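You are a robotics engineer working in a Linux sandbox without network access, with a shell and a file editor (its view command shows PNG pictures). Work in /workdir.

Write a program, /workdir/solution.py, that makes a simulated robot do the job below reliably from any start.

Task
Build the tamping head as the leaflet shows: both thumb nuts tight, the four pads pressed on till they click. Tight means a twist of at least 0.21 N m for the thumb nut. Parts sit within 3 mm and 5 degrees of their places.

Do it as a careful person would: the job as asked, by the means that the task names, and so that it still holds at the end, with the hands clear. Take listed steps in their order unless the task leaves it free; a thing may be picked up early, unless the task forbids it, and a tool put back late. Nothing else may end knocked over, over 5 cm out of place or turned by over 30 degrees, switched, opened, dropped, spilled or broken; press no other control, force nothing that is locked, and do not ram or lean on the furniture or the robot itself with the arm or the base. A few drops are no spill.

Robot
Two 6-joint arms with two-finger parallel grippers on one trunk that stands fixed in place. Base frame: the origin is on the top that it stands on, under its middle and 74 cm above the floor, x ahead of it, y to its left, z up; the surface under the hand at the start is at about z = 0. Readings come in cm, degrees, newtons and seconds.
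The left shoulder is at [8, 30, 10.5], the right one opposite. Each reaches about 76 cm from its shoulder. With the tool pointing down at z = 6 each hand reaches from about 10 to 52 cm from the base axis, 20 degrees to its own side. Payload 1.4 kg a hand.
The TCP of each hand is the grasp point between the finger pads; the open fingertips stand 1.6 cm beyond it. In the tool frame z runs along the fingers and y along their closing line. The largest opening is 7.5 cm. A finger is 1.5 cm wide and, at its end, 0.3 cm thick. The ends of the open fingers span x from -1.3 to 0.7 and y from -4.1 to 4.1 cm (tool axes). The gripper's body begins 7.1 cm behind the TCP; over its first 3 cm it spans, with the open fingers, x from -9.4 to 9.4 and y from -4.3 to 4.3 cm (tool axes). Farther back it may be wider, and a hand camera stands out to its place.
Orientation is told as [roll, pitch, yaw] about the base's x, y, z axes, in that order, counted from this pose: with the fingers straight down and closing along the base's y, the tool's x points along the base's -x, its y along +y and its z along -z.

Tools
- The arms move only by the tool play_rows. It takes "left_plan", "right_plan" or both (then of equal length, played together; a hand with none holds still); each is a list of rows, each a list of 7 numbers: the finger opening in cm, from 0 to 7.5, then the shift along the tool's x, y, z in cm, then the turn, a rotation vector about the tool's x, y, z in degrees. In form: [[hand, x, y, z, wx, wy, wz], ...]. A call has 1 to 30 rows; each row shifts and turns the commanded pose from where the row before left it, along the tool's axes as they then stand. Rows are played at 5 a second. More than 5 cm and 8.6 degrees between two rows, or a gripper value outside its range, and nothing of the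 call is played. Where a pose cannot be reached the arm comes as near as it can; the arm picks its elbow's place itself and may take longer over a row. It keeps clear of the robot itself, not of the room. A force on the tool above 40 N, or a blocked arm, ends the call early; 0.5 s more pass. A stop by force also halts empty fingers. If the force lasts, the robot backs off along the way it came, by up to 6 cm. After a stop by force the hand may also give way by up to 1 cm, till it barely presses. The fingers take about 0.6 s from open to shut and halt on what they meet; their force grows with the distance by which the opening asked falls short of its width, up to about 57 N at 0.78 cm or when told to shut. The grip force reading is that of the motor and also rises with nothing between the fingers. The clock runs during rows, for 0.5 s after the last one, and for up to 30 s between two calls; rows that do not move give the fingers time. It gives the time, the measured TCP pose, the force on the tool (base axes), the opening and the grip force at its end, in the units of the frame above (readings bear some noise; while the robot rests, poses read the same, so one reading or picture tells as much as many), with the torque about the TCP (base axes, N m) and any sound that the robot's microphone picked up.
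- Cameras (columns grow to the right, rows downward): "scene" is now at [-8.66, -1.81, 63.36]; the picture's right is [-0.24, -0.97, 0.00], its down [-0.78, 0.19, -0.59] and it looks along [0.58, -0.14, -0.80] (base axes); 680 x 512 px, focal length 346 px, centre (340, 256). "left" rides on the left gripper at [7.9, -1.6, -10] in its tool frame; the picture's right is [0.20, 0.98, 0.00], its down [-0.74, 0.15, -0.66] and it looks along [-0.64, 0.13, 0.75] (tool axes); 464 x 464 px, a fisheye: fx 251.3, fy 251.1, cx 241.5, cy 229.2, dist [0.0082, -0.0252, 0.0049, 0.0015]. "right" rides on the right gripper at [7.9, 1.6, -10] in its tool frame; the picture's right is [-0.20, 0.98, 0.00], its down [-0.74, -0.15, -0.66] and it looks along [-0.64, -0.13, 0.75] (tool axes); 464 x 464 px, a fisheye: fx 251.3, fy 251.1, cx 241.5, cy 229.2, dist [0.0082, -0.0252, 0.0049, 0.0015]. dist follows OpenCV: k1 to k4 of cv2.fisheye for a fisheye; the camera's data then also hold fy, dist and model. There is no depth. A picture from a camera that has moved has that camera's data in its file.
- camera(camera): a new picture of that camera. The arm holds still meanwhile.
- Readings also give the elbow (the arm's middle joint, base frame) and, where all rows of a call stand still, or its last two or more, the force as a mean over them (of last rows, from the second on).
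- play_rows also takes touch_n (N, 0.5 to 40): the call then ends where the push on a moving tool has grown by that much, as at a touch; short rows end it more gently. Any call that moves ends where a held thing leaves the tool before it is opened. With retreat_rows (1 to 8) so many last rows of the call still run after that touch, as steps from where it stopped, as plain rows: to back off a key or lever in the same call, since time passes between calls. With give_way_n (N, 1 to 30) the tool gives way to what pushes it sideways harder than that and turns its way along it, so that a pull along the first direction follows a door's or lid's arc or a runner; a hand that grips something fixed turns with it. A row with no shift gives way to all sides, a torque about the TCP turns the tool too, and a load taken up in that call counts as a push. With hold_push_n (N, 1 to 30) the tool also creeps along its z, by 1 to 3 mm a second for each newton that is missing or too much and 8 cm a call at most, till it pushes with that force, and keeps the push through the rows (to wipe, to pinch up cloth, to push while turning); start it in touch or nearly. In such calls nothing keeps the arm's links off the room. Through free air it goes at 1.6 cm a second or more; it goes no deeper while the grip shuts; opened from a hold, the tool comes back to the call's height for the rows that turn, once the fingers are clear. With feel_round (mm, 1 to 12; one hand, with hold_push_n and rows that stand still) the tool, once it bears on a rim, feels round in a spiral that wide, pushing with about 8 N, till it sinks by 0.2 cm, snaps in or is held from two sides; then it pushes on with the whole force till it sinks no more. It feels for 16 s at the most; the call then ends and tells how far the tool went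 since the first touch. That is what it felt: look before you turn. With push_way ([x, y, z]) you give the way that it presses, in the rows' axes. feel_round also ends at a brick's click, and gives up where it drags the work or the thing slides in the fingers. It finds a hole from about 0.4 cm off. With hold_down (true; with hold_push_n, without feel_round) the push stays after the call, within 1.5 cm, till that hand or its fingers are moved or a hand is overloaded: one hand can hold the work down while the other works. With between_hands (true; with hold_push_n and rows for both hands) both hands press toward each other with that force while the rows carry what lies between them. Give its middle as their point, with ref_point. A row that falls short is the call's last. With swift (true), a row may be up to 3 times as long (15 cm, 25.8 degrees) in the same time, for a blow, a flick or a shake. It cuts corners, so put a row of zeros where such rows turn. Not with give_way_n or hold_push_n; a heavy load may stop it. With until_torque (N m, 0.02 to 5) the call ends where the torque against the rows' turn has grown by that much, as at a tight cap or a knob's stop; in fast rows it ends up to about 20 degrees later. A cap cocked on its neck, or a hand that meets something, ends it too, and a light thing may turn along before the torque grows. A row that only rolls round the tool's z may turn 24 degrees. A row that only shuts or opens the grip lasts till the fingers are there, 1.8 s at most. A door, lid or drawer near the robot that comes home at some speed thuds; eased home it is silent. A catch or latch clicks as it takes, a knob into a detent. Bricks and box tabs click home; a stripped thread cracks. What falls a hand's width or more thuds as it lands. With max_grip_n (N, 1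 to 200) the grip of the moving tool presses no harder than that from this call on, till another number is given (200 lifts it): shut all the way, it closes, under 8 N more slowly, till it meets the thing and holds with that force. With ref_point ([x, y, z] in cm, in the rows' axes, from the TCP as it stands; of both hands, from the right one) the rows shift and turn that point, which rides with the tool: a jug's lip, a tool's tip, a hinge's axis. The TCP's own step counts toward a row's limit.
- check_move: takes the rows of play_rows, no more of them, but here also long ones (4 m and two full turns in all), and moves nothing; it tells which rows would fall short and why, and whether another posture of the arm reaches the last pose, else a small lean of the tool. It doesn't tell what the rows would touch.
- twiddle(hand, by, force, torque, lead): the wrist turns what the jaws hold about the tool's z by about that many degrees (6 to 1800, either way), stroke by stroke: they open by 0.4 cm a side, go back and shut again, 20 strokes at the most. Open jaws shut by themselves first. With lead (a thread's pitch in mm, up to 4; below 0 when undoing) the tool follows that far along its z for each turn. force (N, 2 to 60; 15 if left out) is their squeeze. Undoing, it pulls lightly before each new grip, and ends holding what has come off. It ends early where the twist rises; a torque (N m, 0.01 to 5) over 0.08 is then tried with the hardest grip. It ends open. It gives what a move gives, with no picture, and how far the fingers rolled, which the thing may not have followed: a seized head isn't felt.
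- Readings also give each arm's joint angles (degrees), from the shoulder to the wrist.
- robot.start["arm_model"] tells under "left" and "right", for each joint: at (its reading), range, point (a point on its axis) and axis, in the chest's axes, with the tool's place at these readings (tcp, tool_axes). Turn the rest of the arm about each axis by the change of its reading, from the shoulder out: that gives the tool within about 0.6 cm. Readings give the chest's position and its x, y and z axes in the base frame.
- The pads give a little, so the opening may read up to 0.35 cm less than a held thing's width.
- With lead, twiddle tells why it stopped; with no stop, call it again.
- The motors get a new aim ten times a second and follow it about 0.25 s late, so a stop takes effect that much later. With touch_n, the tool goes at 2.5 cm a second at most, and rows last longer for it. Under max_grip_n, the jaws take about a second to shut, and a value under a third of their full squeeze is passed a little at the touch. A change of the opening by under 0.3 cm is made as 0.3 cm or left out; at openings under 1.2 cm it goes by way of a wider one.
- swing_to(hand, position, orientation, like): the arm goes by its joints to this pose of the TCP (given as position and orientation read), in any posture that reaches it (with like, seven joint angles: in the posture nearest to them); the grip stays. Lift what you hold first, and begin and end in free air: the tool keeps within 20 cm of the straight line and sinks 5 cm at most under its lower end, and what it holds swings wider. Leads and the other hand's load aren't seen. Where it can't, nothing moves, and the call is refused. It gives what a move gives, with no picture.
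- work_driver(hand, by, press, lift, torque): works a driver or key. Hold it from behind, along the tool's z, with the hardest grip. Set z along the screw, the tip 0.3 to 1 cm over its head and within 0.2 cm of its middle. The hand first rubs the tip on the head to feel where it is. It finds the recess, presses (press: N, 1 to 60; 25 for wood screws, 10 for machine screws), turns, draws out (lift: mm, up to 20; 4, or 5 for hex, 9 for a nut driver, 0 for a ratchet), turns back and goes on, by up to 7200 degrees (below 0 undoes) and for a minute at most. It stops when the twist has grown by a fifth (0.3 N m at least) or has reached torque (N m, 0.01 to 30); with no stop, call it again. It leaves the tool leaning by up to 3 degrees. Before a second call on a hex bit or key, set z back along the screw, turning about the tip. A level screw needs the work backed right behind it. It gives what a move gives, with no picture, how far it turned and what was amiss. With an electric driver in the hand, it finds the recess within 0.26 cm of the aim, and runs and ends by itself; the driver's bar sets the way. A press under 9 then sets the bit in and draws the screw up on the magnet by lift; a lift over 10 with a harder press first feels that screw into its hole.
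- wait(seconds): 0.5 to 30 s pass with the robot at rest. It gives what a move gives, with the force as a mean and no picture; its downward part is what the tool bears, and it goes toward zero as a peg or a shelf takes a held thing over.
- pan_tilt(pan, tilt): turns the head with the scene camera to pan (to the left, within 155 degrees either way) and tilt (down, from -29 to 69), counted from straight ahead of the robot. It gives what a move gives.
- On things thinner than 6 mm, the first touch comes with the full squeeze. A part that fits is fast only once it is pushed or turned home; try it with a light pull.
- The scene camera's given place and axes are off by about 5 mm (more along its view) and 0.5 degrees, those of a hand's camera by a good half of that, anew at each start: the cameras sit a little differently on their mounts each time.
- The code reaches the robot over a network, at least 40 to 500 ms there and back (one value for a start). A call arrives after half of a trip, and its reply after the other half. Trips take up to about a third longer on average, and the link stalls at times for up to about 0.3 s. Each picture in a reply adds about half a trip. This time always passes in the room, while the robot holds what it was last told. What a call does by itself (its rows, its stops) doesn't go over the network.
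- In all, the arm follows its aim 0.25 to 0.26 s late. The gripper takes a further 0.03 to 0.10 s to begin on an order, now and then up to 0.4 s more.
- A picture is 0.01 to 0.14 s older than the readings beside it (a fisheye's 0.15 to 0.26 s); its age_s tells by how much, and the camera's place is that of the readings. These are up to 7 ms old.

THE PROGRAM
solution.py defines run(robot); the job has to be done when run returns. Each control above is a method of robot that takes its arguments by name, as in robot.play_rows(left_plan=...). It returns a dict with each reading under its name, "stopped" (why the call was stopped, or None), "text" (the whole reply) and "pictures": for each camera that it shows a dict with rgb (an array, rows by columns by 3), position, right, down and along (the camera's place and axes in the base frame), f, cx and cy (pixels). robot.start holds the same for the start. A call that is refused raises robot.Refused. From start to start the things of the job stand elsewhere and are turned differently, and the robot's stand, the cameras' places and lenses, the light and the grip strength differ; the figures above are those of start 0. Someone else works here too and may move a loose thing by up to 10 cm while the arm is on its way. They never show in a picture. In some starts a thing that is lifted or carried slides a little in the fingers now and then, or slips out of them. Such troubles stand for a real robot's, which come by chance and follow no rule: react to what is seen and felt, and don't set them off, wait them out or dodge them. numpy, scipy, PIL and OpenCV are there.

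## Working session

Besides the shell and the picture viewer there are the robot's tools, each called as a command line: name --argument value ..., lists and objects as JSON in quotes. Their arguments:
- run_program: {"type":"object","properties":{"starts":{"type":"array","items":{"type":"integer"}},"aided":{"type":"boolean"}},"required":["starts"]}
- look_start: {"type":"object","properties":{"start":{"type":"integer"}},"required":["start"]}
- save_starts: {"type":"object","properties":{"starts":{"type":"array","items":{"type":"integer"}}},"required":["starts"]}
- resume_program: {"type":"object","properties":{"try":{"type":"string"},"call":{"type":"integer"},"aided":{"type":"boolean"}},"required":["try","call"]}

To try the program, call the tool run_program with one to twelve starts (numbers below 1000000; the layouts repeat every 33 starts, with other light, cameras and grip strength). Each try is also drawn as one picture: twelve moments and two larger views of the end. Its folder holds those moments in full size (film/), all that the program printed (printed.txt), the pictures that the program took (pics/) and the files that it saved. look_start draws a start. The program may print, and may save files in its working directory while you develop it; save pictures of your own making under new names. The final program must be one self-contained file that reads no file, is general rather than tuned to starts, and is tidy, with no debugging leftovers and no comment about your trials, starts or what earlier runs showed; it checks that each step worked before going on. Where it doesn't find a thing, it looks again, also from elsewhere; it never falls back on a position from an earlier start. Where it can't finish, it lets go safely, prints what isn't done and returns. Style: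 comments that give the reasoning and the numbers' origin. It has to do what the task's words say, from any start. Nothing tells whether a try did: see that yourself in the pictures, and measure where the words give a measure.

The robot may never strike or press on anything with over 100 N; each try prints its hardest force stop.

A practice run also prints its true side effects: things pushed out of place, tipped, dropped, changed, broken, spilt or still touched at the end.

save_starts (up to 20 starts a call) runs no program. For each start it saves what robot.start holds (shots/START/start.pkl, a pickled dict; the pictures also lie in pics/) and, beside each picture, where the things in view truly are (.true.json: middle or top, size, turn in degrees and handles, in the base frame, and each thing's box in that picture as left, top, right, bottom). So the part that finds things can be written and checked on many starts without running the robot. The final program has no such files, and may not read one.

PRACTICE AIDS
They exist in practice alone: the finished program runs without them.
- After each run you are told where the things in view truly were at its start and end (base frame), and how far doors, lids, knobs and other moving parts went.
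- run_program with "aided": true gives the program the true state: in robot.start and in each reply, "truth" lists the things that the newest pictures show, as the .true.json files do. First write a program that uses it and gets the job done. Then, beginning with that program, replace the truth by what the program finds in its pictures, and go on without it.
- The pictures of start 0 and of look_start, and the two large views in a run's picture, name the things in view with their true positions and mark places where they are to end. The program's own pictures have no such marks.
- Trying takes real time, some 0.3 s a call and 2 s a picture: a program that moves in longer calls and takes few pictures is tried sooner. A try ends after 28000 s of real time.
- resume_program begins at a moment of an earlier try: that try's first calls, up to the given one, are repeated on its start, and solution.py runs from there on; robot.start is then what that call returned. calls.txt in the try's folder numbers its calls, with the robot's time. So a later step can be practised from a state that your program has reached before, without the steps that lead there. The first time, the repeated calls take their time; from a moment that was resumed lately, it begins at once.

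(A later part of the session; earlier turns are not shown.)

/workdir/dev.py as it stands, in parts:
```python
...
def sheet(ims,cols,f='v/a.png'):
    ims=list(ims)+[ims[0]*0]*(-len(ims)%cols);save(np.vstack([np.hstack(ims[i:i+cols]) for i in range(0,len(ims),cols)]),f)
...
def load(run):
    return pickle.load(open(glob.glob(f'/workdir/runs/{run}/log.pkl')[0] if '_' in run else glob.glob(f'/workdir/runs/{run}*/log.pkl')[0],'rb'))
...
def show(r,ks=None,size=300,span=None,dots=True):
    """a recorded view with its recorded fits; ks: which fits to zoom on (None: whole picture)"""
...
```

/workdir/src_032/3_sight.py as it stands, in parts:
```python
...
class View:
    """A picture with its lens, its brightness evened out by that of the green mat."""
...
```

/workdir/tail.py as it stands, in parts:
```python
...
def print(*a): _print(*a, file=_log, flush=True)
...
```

View /workdir/v/a.png

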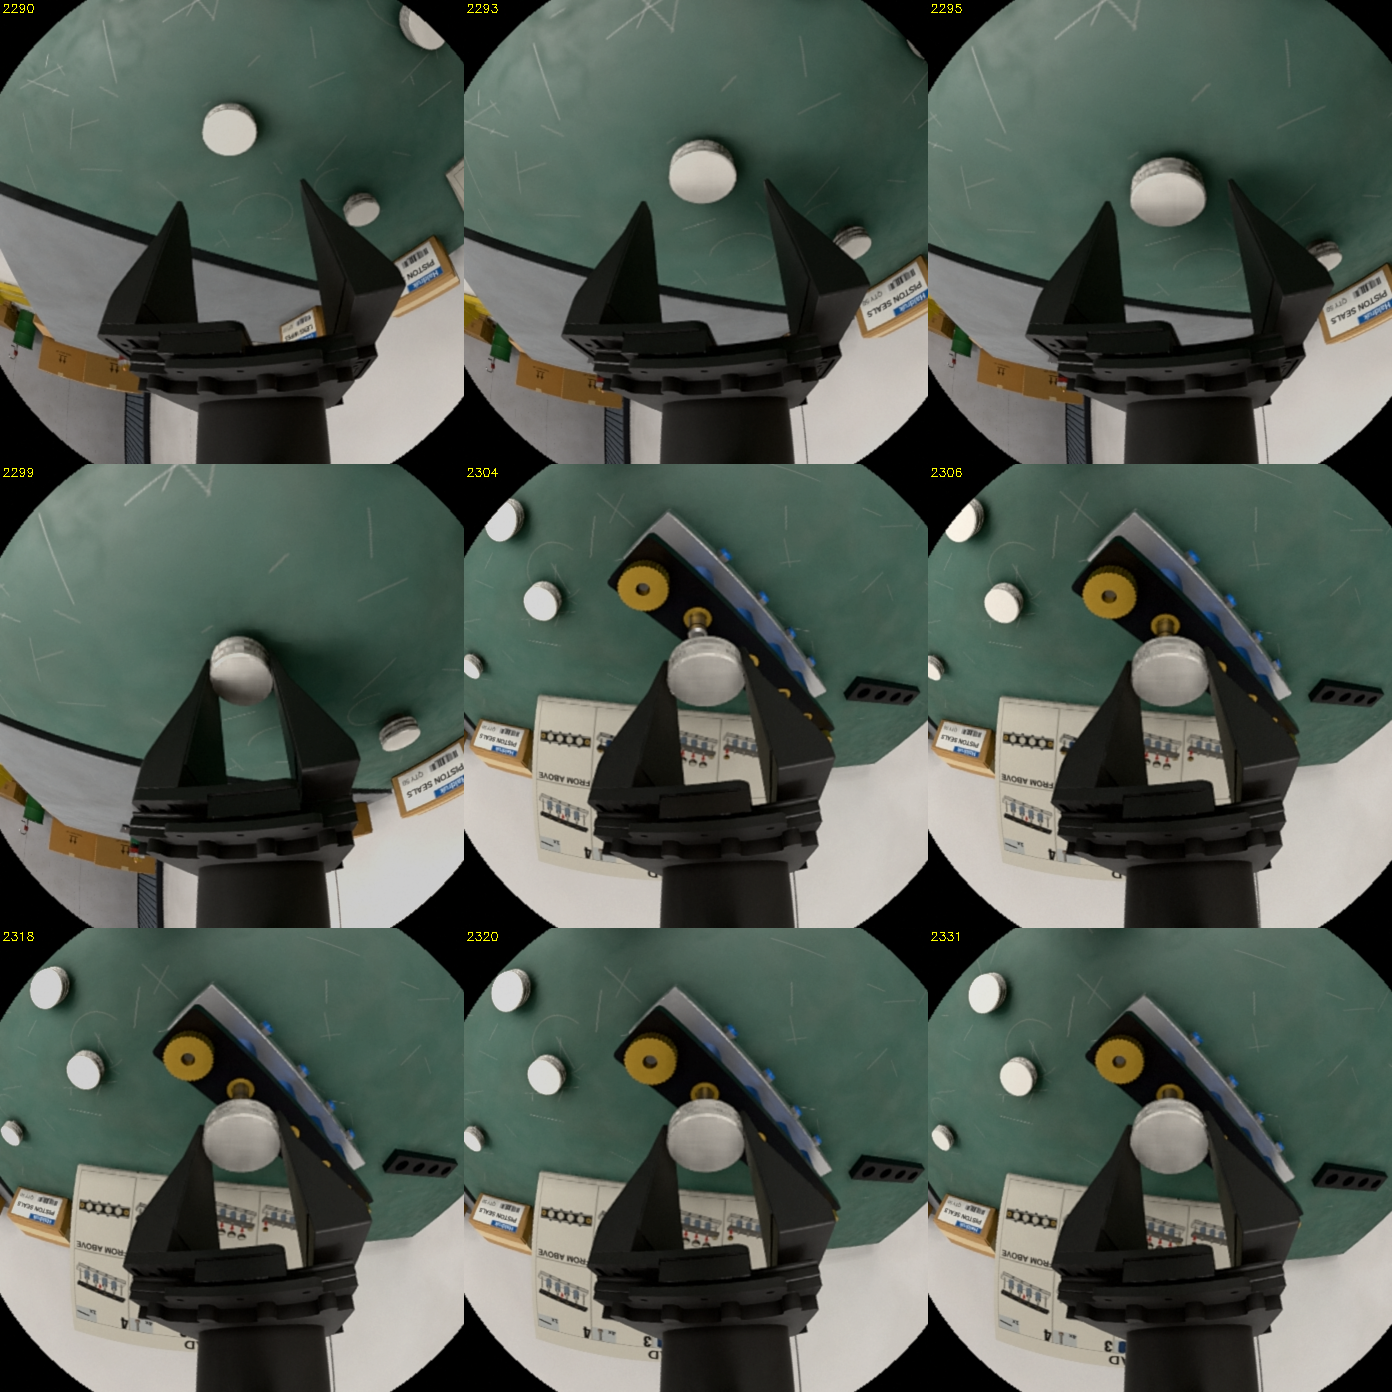

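```bash
cd /workdir && for s in 1 9 13 14 15; do echo "=== $s"; grep -E "^(plan|TROUBLE|MARK|survey|moved|Giving|calibr|find)" runs/036_start$s/log.txt | cut -c1-170 | head -70; done
```

```text
=== 1
survey None [] [('leaflet', 53.0, -30.0), ('piston holder', 41.0, 7.0)]
calibrated left True 7 [ 0.33  0.66 -0.19  1.65  0.52 -0.28] [ 41.98 -21.26  -0.    -0.     0.    69.41]
calibrated right True 7 [-0.14  0.03  0.25  3.41  0.04 -3.5 ] [ 42.27 -21.27  -0.    -0.     0.    69.2 ]
MARK ready call 46
plan barrel 0.0 right [30.   -2.83] 10 -3.0
MARK rel3 call 70
plan barrel 0.3 right [31.5  16.33] 20 9.0
MARK rel2 call 92
plan barrel 2.7 right [60.67  2.83] 40 3.0
MARK rel1 call 121
plan barrel 2.3 right [ 5.17 -7.5 ] 30 -9.0
MARK rel0 call 147
plan piston rod 1.5 right [34.43  2.82] 10 -9.0
MARK rod3 call 180
plan piston rod 1.5 right [16.25  7.75] 10 -3.0
MARK rod2 call 209
plan piston rod 1.8 right [23.34  1.96] 10 3.0
MARK rod1 call 235
plan piston rod 2.2 right [32.58  9.09] 20 9.0
MARK rod0 call 266
plan guide plate 0.4 right [ 16.02 -15.8 ] 10 0.0
TROUBLE a guide plate does not go home 427 ~~~~~~~~~^^^^^^^^^^^^^
MARK trouble427 call 427
plan guide plate 1.6 right [15.99 10.03] 20 0.0
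TROUBLE a guide plate does not go home 592 ~~~~~~~~~^^^^^^^^^^^^^
MARK trouble592 call 592
plan guide plate 3.5 right [19.85  8.22] 30 0.0
TROUBLE a guide plate does not go home 720 ~~~~~~~~~^^^^^^^^^^^^^
MARK trouble720 call 720
plan guide plate 5.0 right [20.1   8.26] 0 0.0
TROUBLE a guide plate does not go home 895 ~~~~~~~~~^^^^^^^^^^^^^
MARK trouble895 call 895
plan guide plate 8.3 right [19.92  8.05] 10 0.0
TROUBLE a guide plate does not go home 1063 ~~~~~~~~~^^^^^^^^^^^^^
MARK trouble1063 call 1063
plan guide plate 9.3 right [15.97  9.95] 40 0.0
TROUBLE a guide plate is not between the fingers 1087 ~~~~~~~~~^^^^^^^^^^^^^^^^^
MARK trouble1087 call 1087
plan guide plate 10.5 right [16.07  9.98] 20 0.0
TROUBLE a guide plate does not go home 1263 ~~~~~~~~~^^^^^^^^^^^^^
MARK trouble1263 call 1263
plan guide plate 12.5 right [15.92 10.46] 30 0.0
TROUBLE a guide plate does not go home 1419 ~~~~~~~~~^^^^^^^^^^^^^
MARK trouble1419 call 1419
Giving up, as a guide plate does not go home. Not done: fitting the guide plate, starting the thumb nuts, tightening the thumb nuts, pressing the pads on.
MARK end call 1433
=== 9
survey None [] [('leaflet', 54.0, -3.0), ('piston holder', 66.0, 29.0), ('carton', 30.0, -43.0), ('carton', -25.0, -47.0), ('carton', 12.0, -58.0)]
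calibrated left True 7 [-0.09  0.61 -0.39  3.68  0.83 -0.68] [39.82 17.14 -0.   -0.    0.   47.28]
calibrated right True 7 [-0.03 -0.3  -0.86  2.07  0.19  0.81] [39.87 17.11  0.    0.    0.   47.12]
MARK ready call 47
plan barrel 0.3 right [41.33  7.33] 20 -9.0
MARK rel3 call 71
plan barrel 0.3 left [37.   39.75] 10 3.0
MARK rel2 call 93
plan barrel 0.3 left [52.44  6.22] 20 9.0
MARK rel1 call 117
plan barrel 1.5 left [59.25 55.25] 30 -3.0
TROUBLE the left hand cannot get there 119 ^^^^^^^^^^^^^^^^^^^^^^^^^^^^^^^^^^^^^^^^
MARK trouble119 call 119
plan barrel 4.0 left [60.84 55.4 ] 40 -3.0
MARK rel0 call 149
plan piston rod 1.5 left [46.75 38.5 ] 10 -9.0
MARK rod3 call 175
plan piston rod 2.2 left [56.31 18.59] 20 -3.0
MARK rod2 call 208
plan piston rod 2.2 left [58.44 41.1 ] 20 3.0
TROUBLE the left hand cannot get there 211 ^^^^^^^^^^^^^^^^^^^^^^^^^^^^^^^^^^^^^^^^
MARK trouble211 call 211
plan piston rod 4.3 left [59.84 40.25] 30 3.0
MARK rod1 call 239
plan piston rod 7.1 left [75.75 41.  ] 60 [ 22. -10.   0.]
TROUBLE a piston rod is not where it was 242 ~~~~~~~~~~^^^^^^^^^^^^^^^^^
MARK trouble242 call 242
survey None [] [('leaflet', 54.0, -3.0), ('piston holder', 66.0, 29.0), ('carton', 30.0, -43.0), ('carton', -25.0, -47.0), ('carton', 12.0, -58.0)]
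plan piston rod 8.5 left [75.75 41.  ] 64 [22. -8.  0.]
TROUBLE a piston rod is not where it was 253 ~~~~~~~~~~^^^^^^^^^^^^^^^^^
MARK trouble253 call 253
survey None [] [('leaflet', 54.0, -3.0), ('piston holder', 66.0, 29.0), ('carton', 30.0, -43.0), ('carton', -25.0, -47.0), ('carton', 12.0, -58.0)]
plan piston rod 9.4 left [75.5  41.25] 67 [ 22. -10.   0.]
TROUBLE a piston rod is not where it was 264 ~~~~~~~~~~^^^^^^^^^^^^^^^^^
MARK trouble264 call 264
survey None [] [('leaflet', 54.0, -3.0), ('piston holder', 66.0, 29.0), ('carton', 30.0, -43.0), ('carton', -25.0, -47.0), ('carton', 12.0, -58.0)]
plan piston rod 11.0 left [75.75 41.25] 55 [22.  4.  0.]
TROUBLE the left hand cannot get there 275 ^^^^^^^^^^^^^^^^^^^^^^^^^^^^^^^^^^^^^^^^
MARK trouble275 call 275
plan piston rod 15.1 left [76.36 41.05] 64 [ 22. -10.   0.]
TROUBLE a piston rod is not where it was 277 ~~~~~~~~~~^^^^^^^^^^^^^^^^^
MARK trouble277 call 277
survey None [] [('leaflet', 54.0, -3.0), ('piston holder', 66.0, 29.0), ('carton', 30.0, -43.0), ('carton', -25.0, -47.0), ('carton', 12.0, -58.0)]
plan piston rod 16.4 left [75.75 41.25] 60 [ 22. -10.   0.]
TROUBLE a piston rod is not where it was 288 ~~~~~~~~~~^^^^^^^^^^^^^^^^^
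MARK trouble288 call 288
survey None [] [('leaflet', 54.0, -3.0), ('piston holder', 66.0, 29.0), ('carton', 30.0, -43.0), ('carton', -25.0, -47.0), ('carton', 12.0, -58.0)]
plan piston rod 17.5 left [75.5 41. ] 67 [22. -8.  0.]
TROUBLE a piston rod is not where it was 299 ~~~~~~~~~~^^^^^^^^^^^^^^^^^
MARK trouble299 call 299
survey None [] [('leaflet', 54.0, -3.0), ('piston holder', 66.0, 29.0), ('carton', 30.0, -43.0), ('carton', -25.0, -47.0), ('carton', 12.0, -58.0)]
plan piston rod 18.5 left [75.5  41.25] 55 [22.  4.  0.]
TROUBLE a piston rod is not where it was 310 ~~~~~~~~~~^^^^^^^^^^^^^^^^^
MARK trouble310 call 310
Giving up, as a piston rod is not where it was. Not done: fitting the piston rods, fitting the guide plate, starting the thumb nuts, tightening the thumb nuts, pressing t
MARK end call 312
=== 13
survey None [] [('leaflet', 50.0, -3.0), ('piston holder', 65.0, 29.0), ('carton', 30.0, -42.0), ('carton', -26.0, -46.0)]
calibrated left True 7 [-0.09  0.84 -0.11 -1.9  -0.64  0.92] [38.1  12.89 -0.   -0.    0.   46.97]
calibrated right True 7 [ 0.28 -0.39 -0.01  5.06  2.17 -0.8 ] [38.02 13.22 -0.    0.    0.   47.42]
MARK ready call 45
plan barrel 0.3 left [46.75 36.25] 10 3.0
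MARK rel3 call 70
plan barrel 0.2 left [40.   37.42] 10 -9.0
MARK rel2 call 97
plan barrel 0.4 left [54.58 33.  ] 10 -3.0
MARK rel1 call 126
plan barrel 1.3 left [60.33 15.83] 30 9.0
MARK rel0 call 150
plan piston rod 2.2 left [48.33 13.  ] 20 3.0
MARK rod3 call 178
plan piston rod 3.3 left [56.75 52.25] 30 -3.0
MARK rod2 call 208
plan piston rod 4.8 left [65.86 20.38] 40 -9.0
MARK rod1 call 240
plan piston rod 9.8 left [77.63 25.99] 67 [ 12. -10.   0.]
TROUBLE the left hand cannot get there 243 ^^^^^^^^^^^^^^^^^^^^^^^^^^^^^^^^^^^^^^^^
MARK trouble243 call 243
TROUBLE no arm can get a piston rod to its place 247 ~~~~~~~~~^^^^^^^^^^^^^^^^^^^^^^^^^
MARK trouble247 call 247
survey None [] [('leaflet', 49.0, -3.0), ('piston holder', 65.0, 29.0), ('carton', 30.0, -42.0), ('carton', -26.0, -46.0)]
TROUBLE no arm can get a piston rod to its place 258 ~~~~~~~~~^^^^^^^^^^^^^^^^^^^^^^^^^
MARK trouble258 call 258
survey None [] [('leaflet', 49.0, -3.0), ('piston holder', 65.0, 29.0), ('carton', 30.0, -42.0), ('carton', -26.0, -46.0)]
TROUBLE no arm can get a piston rod to its place 269 ~~~~~~~~~^^^^^^^^^^^^^^^^^^^^^^^^^
MARK trouble269 call 269
survey None [] [('leaflet', 49.0, -3.0), ('piston holder', 65.0, 29.0), ('carton', 30.0, -42.0), ('carton', -26.0, -46.0)]
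TROUBLE no arm can get a piston rod to its place 280 ~~~~~~~~~^^^^^^^^^^^^^^^^^^^^^^^^^
MARK trouble280 call 280
survey None [] [('leaflet', 49.0, -3.0), ('piston holder', 65.0, 29.0), ('carton', 30.0, -42.0), ('carton', -26.0, -46.0)]
TROUBLE no arm can get a piston rod to its place 291 ~~~~~~~~~^^^^^^^^^^^^^^^^^^^^^^^^^
MARK trouble291 call 291
survey None [] [('leaflet', 49.0, -3.0), ('piston holder', 65.0, 29.0), ('carton', 30.0, -42.0), ('carton', -26.0, -46.0)]
TROUBLE no arm can get a piston rod to its place 302 ~~~~~~~~~^^^^^^^^^^^^^^^^^^^^^^^^^
MARK trouble302 call 302
survey None [] [('leaflet', 49.0, -3.0), ('piston holder', 65.0, 29.0), ('carton', 30.0, -42.0), ('carton', -26.0, -46.0)]
TROUBLE no arm can get a piston rod to its place 313 ~~~~~~~~~^^^^^^^^^^^^^^^^^^^^^^^^^
MARK trouble313 call 313
Giving up, as no arm can get a piston rod to its place. Not done: fitting the piston rods, fitting the guide plate, starting the thumb nuts, tightening the thumb nuts, pr
MARK end call 313
=== 14
survey None [] [('leaflet', 55.0, -1.0), ('piston holder', 63.0, 26.0), ('carton', 28.0, -46.0), ('carton', -27.0, -50.0)]
calibrated left True 7 [ 0.01  1.08 -0.19  0.78 -1.04  0.88] [34.52  7.14 -0.   -0.    0.   45.34]
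calibrated right True 7 [-0.36 -0.08  0.91  1.4  -0.79  1.91] [34.93  7.19 -0.    0.    0.   46.02]
MARK ready call 47
plan barrel 0.3 right [45.33 -0.67] 20 -9.0
TROUBLE a barrel has slipped out of the hand 58 ~~~~~~~~~~~~~~~^^^^^
MARK trouble58 call 58
survey None [] [('leaflet', 55.0, -1.0), ('piston holder', 63.0, 26.0), ('carton', 28.0, -46.0), ('carton', -27.0, -50.0)]
plan barrel 0.3 left [52. 35.] 10 3.0
MARK rel3 call 93
plan barrel 0.2 left [43.71 47.71] 10 -3.0
MARK rel2 call 119
plan barrel 0.4 left [47.33  1.17] 20 9.0
TROUBLE a barrel is not where it was 121 ~~~~~~~~~~^^^^^^^^^^^^^^^^^
MARK trouble121 call 121
survey None [] [('leaflet', 54.0, -2.0), ('piston holder', 63.0, 26.0), ('carton', 28.0, -46.0), ('carton', -27.0, -50.0)]
plan barrel 0.6 right [47.33  1.  ] 20 -9.0
TROUBLE a barrel is not where it was 133 ~~~~~~~~~~^^^^^^^^^^^^^^^^^
MARK trouble133 call 133
survey None [] [('leaflet', 54.0, -2.0), ('piston holder', 63.0, 26.0), ('carton', 28.0, -46.0), ('carton', -27.0, -50.0)]
plan barrel 1.7 left [62.   44.25] 30 9.0
MARK rel1 call 178
plan barrel 2.3 right [47.33  1.  ] 30 -9.0
TROUBLE a barrel is not where it was 182 ~~~~~~~~~~^^^^^^^^^^^^^^^^^
MARK trouble182 call 182
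survey None [] [('leaflet', 54.0, -1.0), ('piston holder', 63.0, 26.0), ('carton', 28.0, -46.0), ('carton', -27.0, -50.0)]
plan barrel 3.0 left [47.33  1.  ] 30 -9.0
TROUBLE a barrel is not where it was 194 ~~~~~~~~~~^^^^^^^^^^^^^^^^^
MARK trouble194 call 194
survey None [] [('leaflet', 53.0, -2.0), ('piston holder', 63.0, 26.0), ('carton', 28.0, -46.0), ('carton', -27.0, -50.0)]
plan barrel 4.4 left [47.17  1.  ] 10 -9.0
TROUBLE a barrel is not where it was 205 ~~~~~~~~~~^^^^^^^^^^^^^^^^^
MARK trouble205 call 205
survey None [] [('leaflet', 53.0, -2.0), ('piston holder', 63.0, 26.0), ('carton', 28.0, -46.0), ('carton', -27.0, -50.0)]
plan barrel 5.6 left [47.17  1.  ] 0 -9.0
TROUBLE a barrel is not where it was 216 ~~~~~~~~~~^^^^^^^^^^^^^^^^^
MARK trouble216 call 216
survey None [] [('leaflet', 54.0, -2.0), ('piston holder', 63.0, 26.0), ('carton', 28.0, -46.0), ('carton', -27.0, -50.0)]
plan barrel 5.7 right [47.17  1.  ] 40 -9.0
TROUBLE a barrel is not where it was 228 ~~~~~~~~~~^^^^^^^^^^^^^^^^^
MARK trouble228 call 228
survey None [] [('leaflet', 54.0, -2.0), ('piston holder', 63.0, 26.0), ('carton', 28.0, -46.0), ('carton', -27.0, -50.0)]
plan barrel 6.0 right [47.17  1.17] 0 -9.0
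moved barrel [47.17  1.17  0.  ] [47.97  2.33 -0.02]
TROUBLE the right hand cannot get there 238 ^^^^^^^^^^^^^^^^^^^^^^^^^^^^^^^^^^^^^^^^
MARK trouble238 call 238
plan barrel 6.9 left [47.97  2.33] -10 -9.0
TROUBLE a barrel is not where it was 243 ~~~~~~~~~~^^^^^^^^^^^^^^^^^
MARK trouble243 call 243
survey None [] [('leaflet', 54.0, -1.0), ('piston holder', 63.0, 26.0), ('carton', 28.0, -46.0), ('carton', -27.0, -50.0)]
plan barrel 8.6 right [47.33  1.  ] 20 -9.0
TROUBLE a barrel is not where it was 256 ~~~~~~~~~~^^^^^^^^^^^^^^^^^
MARK trouble256 call 256
Giving up, as a barrel is not where it was. Not done: fitting the barrels, fitting the piston rods, fitting the guide plate, starting the thumb nuts, tightening the thumb
MARK end call 258
=== 15
survey None [] [('leaflet', 54.0, -1.0), ('piston holder', 65.0, 30.0), ('carton', 31.0, -42.0), ('carton', -24.0, -46.0), ('carton', 13.0, -57.0)]
calibrated left True 7 [-0.02  0.97  0.23 -1.45 -1.    1.92] [31.16  3.11 -0.   -0.    0.   55.24]
calibrated right True 7 [-0.02 -0.1   0.4   0.02 -1.77  3.48] [31.17  3.01 -0.    0.    0.   55.99]
MARK ready call 46
plan barrel 0.3 left [38.25 40.25] 10 3.0
MARK rel3 call 70
plan barrel 5.0 left [69.25 46.25] 50 [16.  0.  0.]
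plan barrel 0.1 left [16.18 -0.68] 10 -3.0
MARK rel2 call 123
TROUBLE no arm can get a barrel to its place 133 ~~~~~~~~~^^^^^^^^^^^^^^^^^^^^^^^^^
MARK trouble133 call 133
survey None [] [('leaflet', 53.0, -2.0), ('piston holder', 66.0, 29.0), ('carton', 31.0, -42.0), ('carton', -24.0, -46.0), ('carton', 13.0, -57.0)]
plan barrel 9.1 left [74.5 16. ] 64 [ 14. -10.   0.]
TROUBLE the left hand cannot get there 142 ^^^^^^^^^^^^^^^^^^^^^^^^^^^^^^^^^^^^^^^^
MARK trouble142 call 142
TROUBLE no arm can get a barrel to its place 151 ~~~~~~~~~^^^^^^^^^^^^^^^^^^^^^^^^^
MARK trouble151 call 151
survey None [] [('leaflet', 53.0, -2.0), ('piston holder', 66.0, 29.0), ('carton', 31.0, -42.0), ('carton', -24.0, -46.0), ('carton', 13.0, -57.0)]
plan barrel 14.5 left [74.5 16. ] 64 [ 14. -10.   0.]
TROUBLE the left hand cannot get there 160 ^^^^^^^^^^^^^^^^^^^^^^^^^^^^^^^^^^^^^^^^
MARK trouble160 call 160
TROUBLE no arm can get a barrel to its place 169 ~~~~~~~~~^^^^^^^^^^^^^^^^^^^^^^^^^
MARK trouble169 call 169
survey None [] [('leaflet', 53.0, -2.0), ('piston holder', 66.0, 29.0), ('carton', 31.0, -42.0), ('carton', -24.0, -46.0), ('carton', 13.0, -57.0)]
plan barrel 15.3 left [74.5 16. ] 67 [ 24. -22.   0.]
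TROUBLE the left hand cannot get there 178 ^^^^^^^^^^^^^^^^^^^^^^^^^^^^^^^^^^^^^^^^
MARK trouble178 call 178
TROUBLE no arm can get a barrel to its place 187 ~~~~~~~~~^^^^^^^^^^^^^^^^^^^^^^^^^
MARK trouble187 call 187
survey None [] [('leaflet', 54.0, -2.0), ('piston holder', 66.0, 29.0), ('carton', 31.0, -42.0), ('carton', -24.0, -46.0), ('carton', 13.0, -57.0)]
plan barrel 19.7 left [74.5 16. ] 64 [ 14. -10.   0.]
TROUBLE the left hand cannot get there 196 ^^^^^^^^^^^^^^^^^^^^^^^^^^^^^^^^^^^^^^^^
MARK trouble196 call 196
Giving up, as the left hand cannot get there. Not done: fitting the barrels, fitting the piston rods, fitting the guide plate, starting the thumb nuts, tightening the thu
MARK end call 198
```

```bash
cd /workdir; sed -n '/MARK rod0/,/trouble427/p' runs/036_start1/log.txt | cut -c1-200 | head -70; for s in 2 3 5 8 17 24 28; do echo == $s; sed -n '/MARK rod0/,/MARK ate0/p' runs/036_start$s/log.txt | grep -E "dip|TROU" | cut -c1-120; done
```

```text
MARK rod0 call 266
plan guide plate 0.4 right [ 16.02 -15.8 ] 10 0.0
  picked [-0.03 -0.01 -0.05  0.39  0.08  0.19] 4.38 279
  held [-0.01  0.03  0.03  0.05 -0.54 -0.06] 0.67 172
  held [ 0.01  0.   -0.02 -0.02 -0.2  -0.02] 0.74 194
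  work [ 0.01  0.07  0.    0.1   0.02 -0.  ] 0.68 92
  dip [0. 0.] [-0.07  0.03] z -0.36 press 0.97 [-0.2  -0.4  -0.02] 288
  dip [-0.06 -0.15] [0.26 0.28] z -0.08 press 1.19 [-0.17  1.34  0.22] 292
  dip [0.06 0.15] [0.06 0.24] z -0.38 press 0.88 [-0.32 -0.29  0.28] 298
  dip [-0.18  0.06] [0.07 0.38] z 0.08 press 1.61 [0.11 0.38 0.07] 303
  dip [ 0.18 -0.06] [ 0.14 -0.02] z -0.36 press 1.01 [-0.5  -0.17 -0.03] 309
  dip [ 0.09 -0.24] [0.22 0.42] z -0.04 press 1.30 [-0.57  1.29  0.21] 314
  held [ 0.07  0.01 -0.    0.04 -1.58  0.01] 0.70 203
  work [ 0.    0.03  0.02  0.05  0.   -0.04] 0.67 85
  dip [-0.09  0.24] [-0.05  0.22] z -0.38 press 0.83 [ 0.03 -0.7  -0.12] 326
  dip [-0.24 -0.12] [0.01 0.19] z -0.04 press 1.23 [-0.28  0.54 -0.4 ] 333
  dip [0.24 0.12] [0.23 0.1 ] z -0.40 press 0.89 [-0.22  0.15 -0.1 ] 338
  dip [-0.12 -0.3 ] [0.15 0.21] z 0.03 press 1.34 [-0.48  0.95  0.3 ] 342
  dip [0.12 0.3 ] [0.2  0.27] z -0.34 press 0.96 [-0.09 -0.72  0.06] 346
  dip [-0.27  0.15] [-0.01  0.52] z -0.09 press 0.96 [-0.41  0.86  0.29] 354
  held [ 0.06 -0.    0.02  0.02 -0.97  0.11] 0.75 201
  work [-0.01  0.03  0.02  0.07  0.01 -0.02] 0.69 85
  dip [ 0.27 -0.15] [0.32 0.1 ] z -0.13 press 1.09 [0.51 0.21 0.2 ] 362
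  dip [0. 0.] [0.06 0.36] z -0.15 press 1.36 [-0.3   0.31 -0.06] 372
  dip [-0.36 -0.03] [-0.13  0.07] z -0.16 press 1.22 [ 0.24  0.32 -0.14] 376
  dip [0.36 0.03] [0.29 0.1 ] z -0.41 press 0.94 [-0.46  0.05 -0.07] 382
  dip [ 0.12 -0.33] [0.15 0.21] z -0.05 press 1.40 [-1.02  1.38  0.05] 387
  dip [-0.12  0.33] [-0.05  0.26] z -0.23 press 1.30 [-0.35 -0.8  -0.01] 390
  held [ 0.09 -0.    0.04 -0.02 -1.7   0.02] 0.73 210
  work [-0.01  0.03  0.03  0.08 -0.03  0.05] 0.67 84
  dip [-0.27 -0.24] [-0.09 -0.1 ] z -0.12 press 1.18 [-0.6   0.17 -0.14] 399
  dip [0.27 0.24] [0.18 0.27] z -0.39 press 0.92 [-0.01 -0.51 -0.26] 403
  dip [-0.15  0.  ] [0.11 0.39] z -0.04 press 1.16 [-0.64  0.85 -0.13] 408
  dip [0.15 0.  ] [0.11 0.06] z -0.40 press 0.84 [-0.88 -0.23 -0.17] 414
  dip [-0.3   0.27] [-0.07  0.73] z -0.06 press 1.45 [0.16 1.21 0.35] 422
  dip [ 0.3  -0.27] [0.56 0.03] z 0.01 press 1.25 [-0.01  1.07  0.05] 426
TROUBLE a guide plate does not go home 427 ~~~~~~~~~^^^^^^^^^^^^^
MARK trouble427 call 427
== 2
  dip [0. 0.] [-0.   0.1] z -0.89 press -0.16 [ 0.85  1.46 -0.03] 296
== 3
  dip [0. 0.] [-0.04  0.06] z -0.56 press 0.24 [-0.45  0.65  0.08] 291
== 5
  dip [0. 0.] [-0.01 -0.1 ] z -0.71 press -0.07 [ 0.72 -0.5  -0.  ] 285
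== 8
  dip [0. 0.] [ 0.01 -0.07] z -0.63 press 0.37 [ 0.71  0.75 -0.04] 345
== 17
  dip [0. 0.] [-0.05  0.05] z -0.74 press 0.22 [ 1.47 -0.44 -0.07] 317
== 24
  dip [0. 0.] [0.1  0.07] z -0.10 press 0.70 [-0.03 -0.33  0.02] 369
  dip [-0.06 -0.15] [-0.06 -0.09] z -0.15 press 0.76 [-0.26  0.09  0.02] 373
  dip [0.06 0.15] [-0.01  0.18] z -0.07 press 0.87 [ 0.29 -0.39  0.07] 376
  dip [-0.18  0.06] [-0.04  0.16] z -0.05 press 0.88 [ 0.63 -0.39 -0.08] 380
  dip [ 0.18 -0.06] [ 0.22 -0.08] z -0.67 press 0.29 [-0.71  0.24 -0.07] 384
== 28
  dip [0. 0.] [ 0.08 -0.02] z -0.86 press 0.29 [1.43 0.67 0.13] 284
```

```bash
cd /workdir && sed -n '/MARK ready/,/MARK rod0/p' runs/036_start1/log.txt | grep -E "plan|dip|sink|inspect|MARK" | cut -c1-130; cat > t.py <<'E'
from dev import *
L=load('036_start1')
V=[r for r in L['views'] if 260<r['n']<330]
print([r['n'] for r in V])
ims=[]
for r in V:
    if r['n'] in (266,284,285,286,283,320,321,322,319,318): ims.append(show(r,None,800,dots=False))
sheet(ims[:2],2)
E
python t.py
```

```text
MARK ready call 46
plan barrel 0.0 right [30.   -2.83] 10 -3.0
  dip [0. 0.] [ 0.08 -0.05] z -0.77 press 0.26 [-0.53  0.73 -0.23] 66
  inspect True [ 0.02 -0.29 -0.21  0.47  0.12  0.01] 0.96 54
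MARK rel3 call 70
plan barrel 0.3 right [31.5  16.33] 20 9.0
  dip [0. 0.] [-0.01  0.04] z -0.61 press 0.60 [-0.03  0.15  0.02] 88
  inspect True [ 0.22 -0.08 -0.07  0.56 -0.42  0.02] 0.96 54
MARK rel2 call 92
plan barrel 2.7 right [60.67  2.83] 40 3.0
  dip [0. 0.] [0.12 0.04] z -0.65 press 0.31 [ 0.1   0.13 -0.02] 117
  inspect True [ 0.08 -0.1  -0.01 -0.52  0.19 -0.  ] 0.72 28
MARK rel1 call 121
plan barrel 2.3 right [ 5.17 -7.5 ] 30 -9.0
  dip [0. 0.] [ 0.07 -0.  ] z -0.68 press 0.42 [-0.45 -0.07  0.46] 143
  inspect True [ 0.05 -0.13 -0.05 -0.05  0.27 -0.01] 0.64 23
MARK rel0 call 147
plan piston rod 1.5 right [34.43  2.82] 10 -9.0
  dip [0. 0.] [-0.13  0.01] z -0.96 press -0.08 [-1.27  0.76 -0.13] 171
  sink [-0.05  0.03  2.17  0.12  0.15 -0.21]
  sink [ 0.01 -0.04  1.17  0.21 -0.15  0.12]
  sink [ 0.01 -0.03  0.21 -0.26 -0.    0.07]
  sink [ 0.01 -0.02  0.19 -0.2   0.01  0.07]
  sink [ 0.02 -0.02  0.19 -0.2   0.01  0.07]
  inspect True [-0.02  0.    0.13 -0.33 -0.36  0.  ] 0.72 18
MARK rod3 call 180
plan piston rod 1.5 right [16.25  7.75] 10 -3.0
  dip [0. 0.] [-0.09  0.03] z -0.91 press 0.07 [-0.7   0.23 -0.13] 202
  sink [-0.04  0.01  2.21 -0.12  0.21 -0.13]
  sink [ 0.01  0.03  1.12  0.09  0.07 -0.25]
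  sink [ 0.09 -0.01  0.13  0.12  0.02  0.11]
  inspect True [-0.04 -0.    0.14 -0.21 -0.45  0.  ] 0.72 18
MARK rod2 call 209
plan piston rod 1.8 right [23.34  1.96] 10 3.0
  dip [0. 0.] [-0.12 -0.08] z -0.99 press -0.07 [-1.22  0.52 -0.05] 227
  sink [-0.01 -0.01  2.03 -0.26  0.22  0.06]
  sink [-0.03  0.01  0.76 -0.17  0.18  0.06]
  sink [-0.03 -0.04  0.24  0.38 -0.06  0.06]
  sink [-0.02 -0.04  0.14  0.34  0.07 -0.03]
  inspect True [-0.04  0.01  0.24 -0.7  -0.88  0.  ] 0.76 19
MARK rod1 call 235
plan piston rod 2.2 right [32.58  9.09] 20 9.0
  dip [0. 0.] [-0.06 -0.07] z -0.98 press -0.12 [-0.9   0.69  0.04] 254
  sink [-0.04 -0.03  2.23 -0.21  0.23  0.04]
  sink [-0.09 -0.02  0.95 -0.13  0.17  0.04]
  sink [-0.    0.01  0.13  0.13  0.01  0.04]
  inspect True [ 0.22  0.18  0.15 -2.24  2.84  0.  ] 0.27 7
  inspect True [-0.01 -0.04  0.    0.59 -0.18 -0.  ] 0.90 9
  inspect True [-0.01 -0.07  0.1   0.7  -0.25  0.  ] 0.81 21
MARK rod0 call 266
[261, 263, 266, 269, 272, 274, 280, 284, 317]
```

```bash
cd /workdir && cat > t.py <<'E'
from dev import *
L=load('036_start1')
V=[r for r in L['views'] if r['n'] in (263,266,284,317)]
def z(r,c,span,size=700,dots=False):
    im=View(r['pic']).image;k=size/span;A=np.array([[k,0,size/2-k*c[0]],[0,k,size/2-k*c[1]]]);return np.clip(cv2.warpAffine(im,A,(size,size),flags=cv2.INTER_CUBIC),0,255).astype(np.uint8)
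sheet([show(r,[-1 if r['n']>280 else 0],700,dots=False) for r in V],2)
E
python t.py
```

```text
(no output)
```

View /workdir/v/a.png

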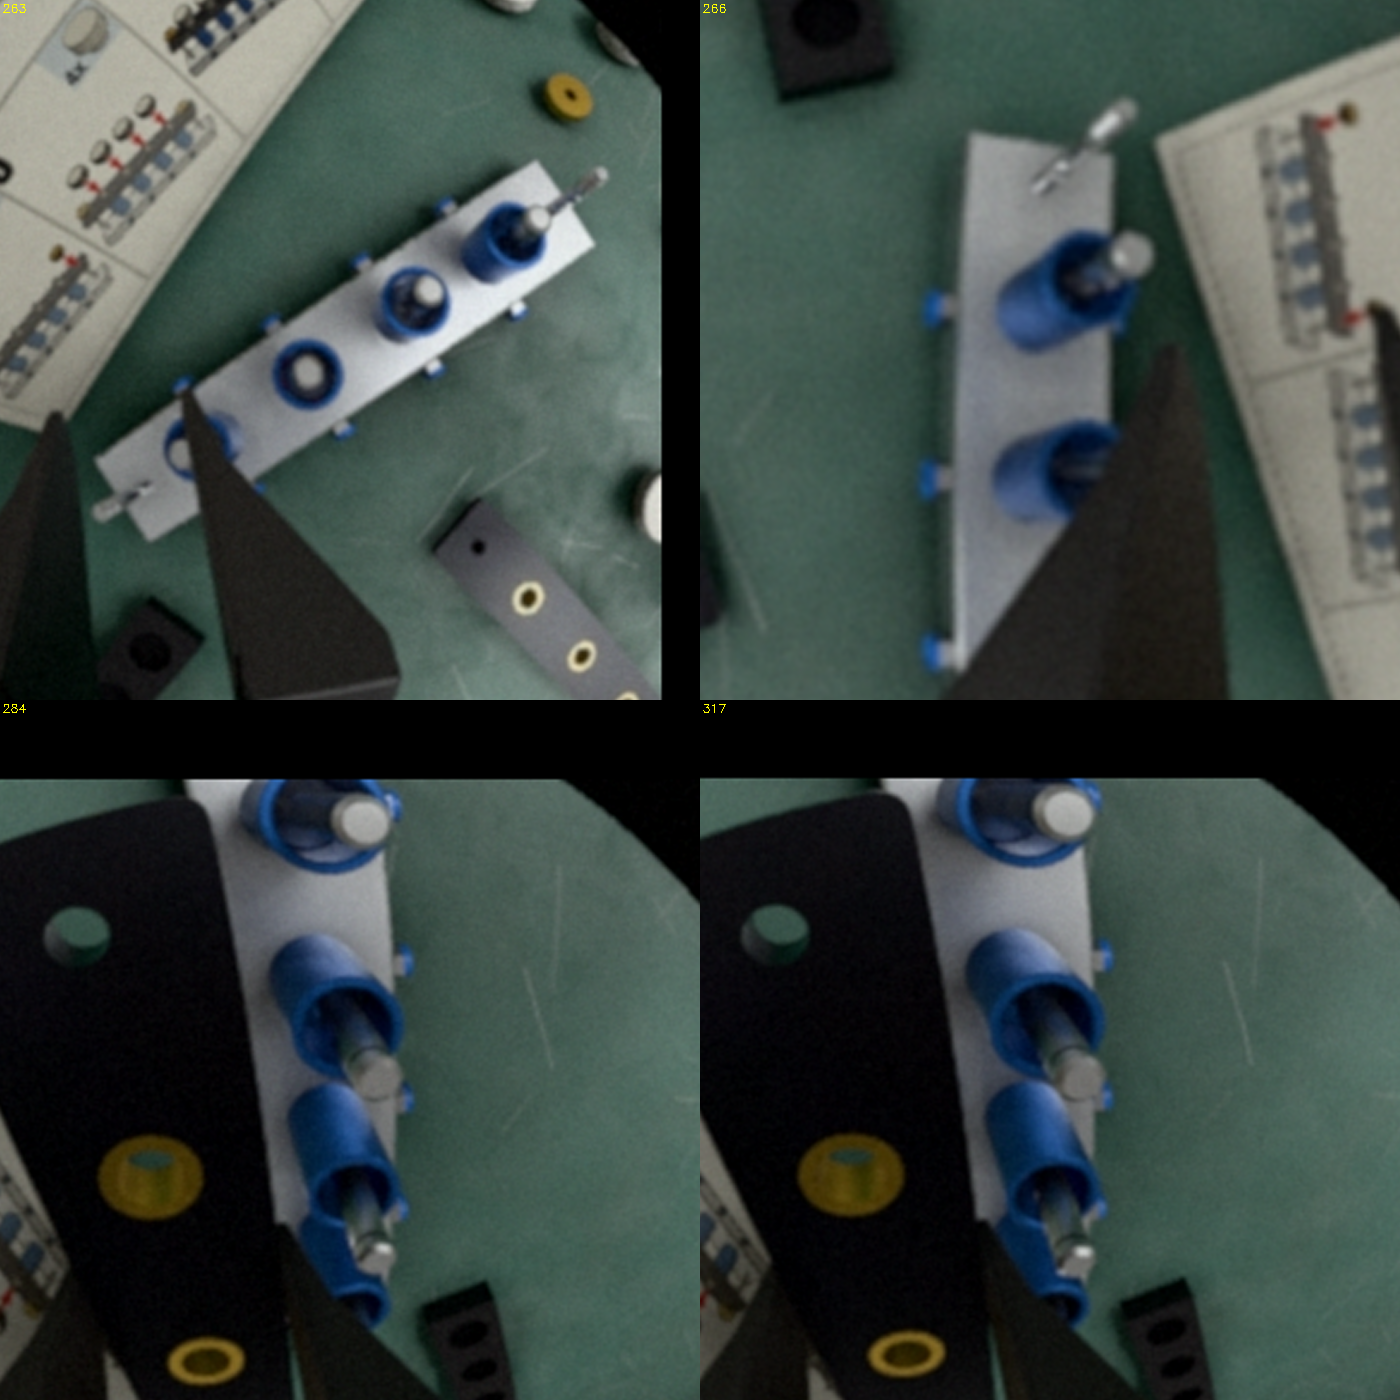

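```bash
cd /workdir && sed -n '/MARK nut0/,$p' runs/036_start5/log.txt | cut -c1-170 | awk 'NR>28 && NR<100'; for s in 2 3 5 8 17 24 28; do grep -E "^stroke" runs/036_start$s/log.txt | head -3 | tr '\n' '|'; echo; done
```

```text
    turned 216 [ 0.1   0.01 -0.16] 0.1 None
  grip 35 [-0.06  0.09  0.04] 2.86 420
    turned 216 [ 0.1  -0.    0.06] 0.07 None
  grip 35 [-0.06  0.14 -0.17] 2.86 426
    turned 216 [ 0.12  0.01 -0.16] 0.07 None
  grip 35 [-0.04  0.14 -0.05] 2.86 433
    turned 216 [ 0.15 -0.    0.04] 0.09 None
  grip 35 [-0.13  0.13 -0.11] 2.86 439
    turned 216 [ 0.04  0.01 -0.05] 0.05 None
  grip 35 [-0.2   0.07 -0.09] 2.83 445
    turned 216 [-0.03  0.07 -0.03] 0.09 None
  grip 35 [-0.07  0.07 -0.04] 2.81 452
    turned 216 [0.16 0.03 0.01] 0.04 None
  grip 35 [-0.08  0.18 -0.12] 2.83 458
    turned 216 [ 0.09  0.02 -0.16] 0.09 None
  grip 35 [-0.11  0.15 -0.18] 2.83 465
    turned 216 [ 0.1   0.02 -0.11] 0.07 None
  grip 35 [-0.13  0.21 -0.16] 2.86 471
    turned 128 [-0.12  0.13 -0.23] -0.03 stopped in row 20 (right hand): the torque grew by the amount asked; the commanded pose is now the measured one
  grip 45 [ 0.08  0.03 -0.11] 2.86 476
    twist 1.7 0.2 2.76
    twist 1.3 0.18 2.87
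    twist 1.1 0.2 2.77
    twist 0.8 0.17 2.73
    twist 0.4 0.2 2.81
    twist 0.1 0.16 2.89
    twist -0.1 0.15 2.72
    twist -0.5 0.16 2.78
    twist -0.8 0.18 2.88
    twist -1.0 0.17 2.72
    twist -1.4 0.18 2.7
    twist -1.8 0.22 2.69
    twist -2.2 0.19 2.79
    twist -2.5 0.21 2.9
    twist -2.7 0.24 2.78
    twist -3.0 0.2 2.79
    turned 0 [ 0.05 -0.05 -0.14] 0.2 None
  grip 35 [ 0.05  0.02 -0.02] 2.86 496
    turned 16 [-0.17 -0.07 -0.02] -0.04 stopped in row 6 (right hand): the torque grew by the amount asked; the commanded pose is now the measured one
  grip 45 [-0.02 -0.01 -0.03] 2.86 501
    twist 1.2 0.23 2.85
    twist 1.1 0.24 2.64
    twist 0.7 0.22 2.69
    twist 0.4 0.25 2.79
    twist 0.2 0.27 2.61
    twist -0.2 0.16 2.8
    twist -0.4 0.19 2.6
    twist -0.8 0.24 2.57
    twist -1.3 0.24 2.78
    twist -1.6 0.22 2.98
    twist -1.7 0.2 2.77
    twist -2.0 0.2 2.98
    twist -2.1 0.2 2.77
    twist -2.4 0.16 2.98
    twist -2.5 0.18 2.85
    twist -2.7 0.18 2.85
    turned 0 [-0.06 -0.06 -0.01] 0.18 None
  grip 35 [-0.12  0.01  0.18] 2.86 521
    turned 0 [-0.03 -0.08  0.13] -0.27 stopped in row 4 (right hand): the torque grew by the amount asked; the commanded pose is now the measured one
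  grip 45 [-0.09 -0.09 -0.01] 2.83 526
    twist 2.4 0.05 3.22
    twist 2.3 0.08 3.33
    twist 2.3 0.11 3.33
    twist 2.3 0.12 3.33
    twist 2.3 0.13 3.33
    twist 2.3 0.09 3.33
    twist 2.3 0.09 3.31
    twist 2.3 0.07 3.31
    twist 2.3 0.08 3.37
    twist 2.3 0.07 3.38
    twist 2.3 0.11 3.38
stroke right 0 216 21.3|stroke right 40 136 10.4|stroke right 30 128 10.0|
stroke right 0 216 21.2|stroke left 10 168 15.4|stroke left 20 160 13.3|
stroke left 10 168 15.4|stroke right 0 216 21.6|stroke right 10 216 19.2|
stroke left 0 216 21.2|stroke left 20 152 13.0|stroke left 30 152 11.9|
stroke right 0 216 21.1|stroke right 10 152 13.9|stroke right 20 152 12.7|
stroke left 10 168 15.4|stroke left 30 152 12.2|stroke left 20 136 11.3|
stroke right 0 216 22.0|stroke right 0 216 21.8|stroke right 10 216 19.3|
```

```bash
cd /workdir && grep -B4 -A1 "did not close" runs/036_start2/log.txt | cut -c1-170; grep -B22 "MARK tight" runs/036_start2/log.txt | cut -c1-150; for s in 3 5 8 17 24 28; do grep -h "TROUBLE" runs/036_start$s/log.txt | cut -c1-50 | sed 's/[0-9]\+.*//' | sort | uniq -c; echo; done
```

```text
    turned 136 [-0.06 -0.08  0.01] 0.09 None
  grip 35 [ 0.04  0.08 -0.05] 2.85 491
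    turned 120 [-0.06 -0.13  0.22] -0.3 stopped in row 17 (right hand): the torque grew by the amount asked; the commanded pose is now the measured one
  grip 45 [-0.43  0.72 -0.81] 0.1 500
TROUBLE the fingers did not close on a thumb nut 500 ath = self.grip_nut(arm, nut, tools, 45)
MARK trouble500 call 500
Trying again, as the fingers did not close on a thumb nut.
stroke right 30 128 10.0
--
    turned 8 [ 0.38  0.42 -0.15] 0.28 None
  grip 35 [-0.09 -0.11 -0.16] 2.83 1287
    turned 8 [ 0.02  0.35 -0.19] -0.13 stopped in row 4 (right hand): the torque grew by the amount asked; the commanded pose is now the measured one
  grip 45 [ 0.19  0.64 -0.65] 0.0 1296
TROUBLE the fingers did not close on a thumb nut 1296 ath = self.grip_nut(arm, nut, tools, 45)
MARK trouble1296 call 1296
Trying again, as the fingers did not close on a thumb nut.
stroke left 40 128 9.8
--
    turned 8 [-0.1  -0.12 -0.21] 0.34 None
  grip 35 [-0.15 -0.28 -0.  ] 2.8 2252
    turned 8 [-0.19 -0.15 -0.11] -0.23 stopped in row 3 (left hand): the torque grew by the amount asked; the commanded pose is now the measured one
  grip 45 [-0.42  0.69 -0.89] 0.0 2261
TROUBLE the fingers did not close on a thumb nut 2261 ath = self.grip_nut(arm, nut, tools, 45)
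MARK trouble2261 call 2261
Trying again, as the fingers did not close on a thumb nut.
stroke left 30 120 9.4
    twist -3.5 0.43 -4.5
    twist -3.6 0.21 -3.84
    twist -4.3 0.21 -4.57
    twist -4.4 0.22 -4.7
    twist -4.4 0.34 -4.7
    turned 8 [-0.1  -0.12 -0.21] 0.34 None
  grip 35 [-0.15 -0.28 -0.  ] 2.8 2252
    turned 8 [-0.19 -0.15 -0.11] -0.23 stopped in row 3 (left hand): the torque grew by the amount asked; the commanded pose is now the measured one
  grip 45 [-0.42  0.69 -0.89] 0.0 2261
TROUBLE the fingers did not close on a thumb nut 2261 ath = self.grip_nut(arm, nut, tools, 45)
MARK trouble2261 call 2261
Trying again, as the fingers did not close on a thumb nut.
stroke left 30 120 9.4
  inspect True [-0.04  0.04  0.01  0.23  0.04 -0.  ] 1.00 56
  grip 35 [-0.31 -0.2  -0.18] 2.83 2273
    turned 8 [-0.28 -0.07 -0.1 ] -0.15 stopped in row 3 (left hand): the torque grew by the amount asked; the commanded pose is now the measured one
  grip 45 [-0.01 -0.04 -0.02] 2.8 2278
    twist 2.0 0.46 -3.76
    twist 1.5 0.42 -4.04
    turned 0 [-0.03 -0.01  0.04] 0.42 None
  inspect True [-0.04  0.03  0.03  0.47  0.03 -0.  ] 1.00 56
  inspect True [-0.    0.04  0.06  0.52  0.11 -0.2 ] 0.96 69
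MARK tight call 2286
      4 TROUBLE a thumb nut does not get tight 

      4 TROUBLE a thumb nut does not get tight 

      1 TROUBLE a piston rod has slipped out of the hand 
      3 TROUBLE a thumb nut does not get tight 
      1 TROUBLE the fingers did not close on a thumb nut 
      1 TROUBLE the fingers slipped off a thumb nut 
      1 TROUBLE the left arm was stopped on its way 

      3 TROUBLE a thumb nut does not get tight 
      2 TROUBLE the fingers slipped off a thumb nut 

      2 TROUBLE a thumb nut does not get tight 
      3 TROUBLE the fingers slipped off a thumb nut 

      3 TROUBLE a thumb nut does not get tight 
```

```bash
cd /workdir && grep -B8 -A6 "slipped out" runs/036_start8/log.txt runs/036_start14/log.txt -h | cut -c1-250; grep -l "slipped out\|left the tool\|leaves the tool\|no longer" runs/03*/log.txt; grep -h "^  #" runs/03[0-6]*/log.txt | sed 's/#[0-9]* //; s/[0-9.]\+/N/g' | cut -c1-160 | sort | uniq -c | sort -rn | head -20
```

```text
  sink [ 0.08 -0.    2.34 -0.03 -0.05 -0.05]
  sink [ 0.09  0.    1.35 -0.08 -0.26  0.01]
  sink [ 0.06 -0.03  0.09 -0.09  0.12 -0.04]
  inspect True [-0.03 -0.01  0.02 -0.2  -0.18  0.  ] 0.92 23
MARK rod1 call 266
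plan piston rod 3.2 left [56.79 39.27] 20 3.0
  picked [-0.02 -0.02  0.02 -0.07 -0.02  0.03] 1.09 275
  held [-0.08 -0.02  0.    0.03 -0.4   0.01] 0.91 48
TROUBLE a piston rod has slipped out of the hand 277 ~~~~~~~~~~~~~~~^^^^^
MARK trouble277 call 277
Trying again, as a piston rod has slipped out of the hand.
survey None [] [('leaflet', 48.0, -10.0), ('piston holder', 62.0, 25.0), ('carton', 27.0, -47.0)]
plan piston rod 5.6 left [58.25 39.5 ] 30 3.0
  picked [-0.01 -0.08 -0.02 -0.06 -0.16 -0.11] 1.08 298
  held [-0.06 -0.02 -0.02  0.08 -0.67  0.01] 0.85 45
  held [-0.24 -0.05  0.18 -0.36  1.93  0.01] 0.85 44
  work [ 0.02 -0.01 -0.01 -0.02  0.    0.05] 0.91 207
--
survey None [] [('leaflet', 55.0, -1.0), ('piston holder', 63.0, 26.0), ('carton', 28.0, -46.0), ('carton', -27.0, -50.0)]
calibrated left True 7 [ 0.01  1.08 -0.19  0.78 -1.04  0.88] [34.52  7.14 -0.   -0.    0.   45.34]
calibrated right True 7 [-0.36 -0.08  0.91  1.4  -0.79  1.91] [34.93  7.19 -0.    0.    0.   46.02]
MARK ready call 47
plan barrel 0.3 right [45.33 -0.67] 20 -9.0
  picked [-0.05 -0.2   0.03 -0.02  0.08  0.19] 3.02 56
  held [-0.1  -0.03 -0.02 -0.    0.08 -0.  ] 1.00 38
TROUBLE a barrel has slipped out of the hand 58 ~~~~~~~~~~~~~~~^^^^^
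MARK trouble58 call 58
Trying again, as a barrel has slipped out of the hand.
survey None [] [('leaflet', 55.0, -1.0), ('piston holder', 63.0, 26.0), ('carton', 28.0, -46.0), ('carton', -27.0, -50.0)]
plan barrel 0.3 left [52. 35.] 10 3.0
  picked [ 0.02  0.08  0.1  -0.38  0.39  0.  ] 3.05 81
  held [-0.08  0.08 -0.07  0.31  0.01 -0.07] 1.00 37
  held [ 0.05  0.01 -0.06 -0.04  0.25  0.  ] 0.87 33
  work [-0.04  0.01  0.   -0.05  0.02  0.03] 0.84 186
runs/032_start13/log.txt
runs/036_start14/log.txt
runs/036_start8/log.txt
      7   swing_to REFUSED it found no way there; nothing moved
```

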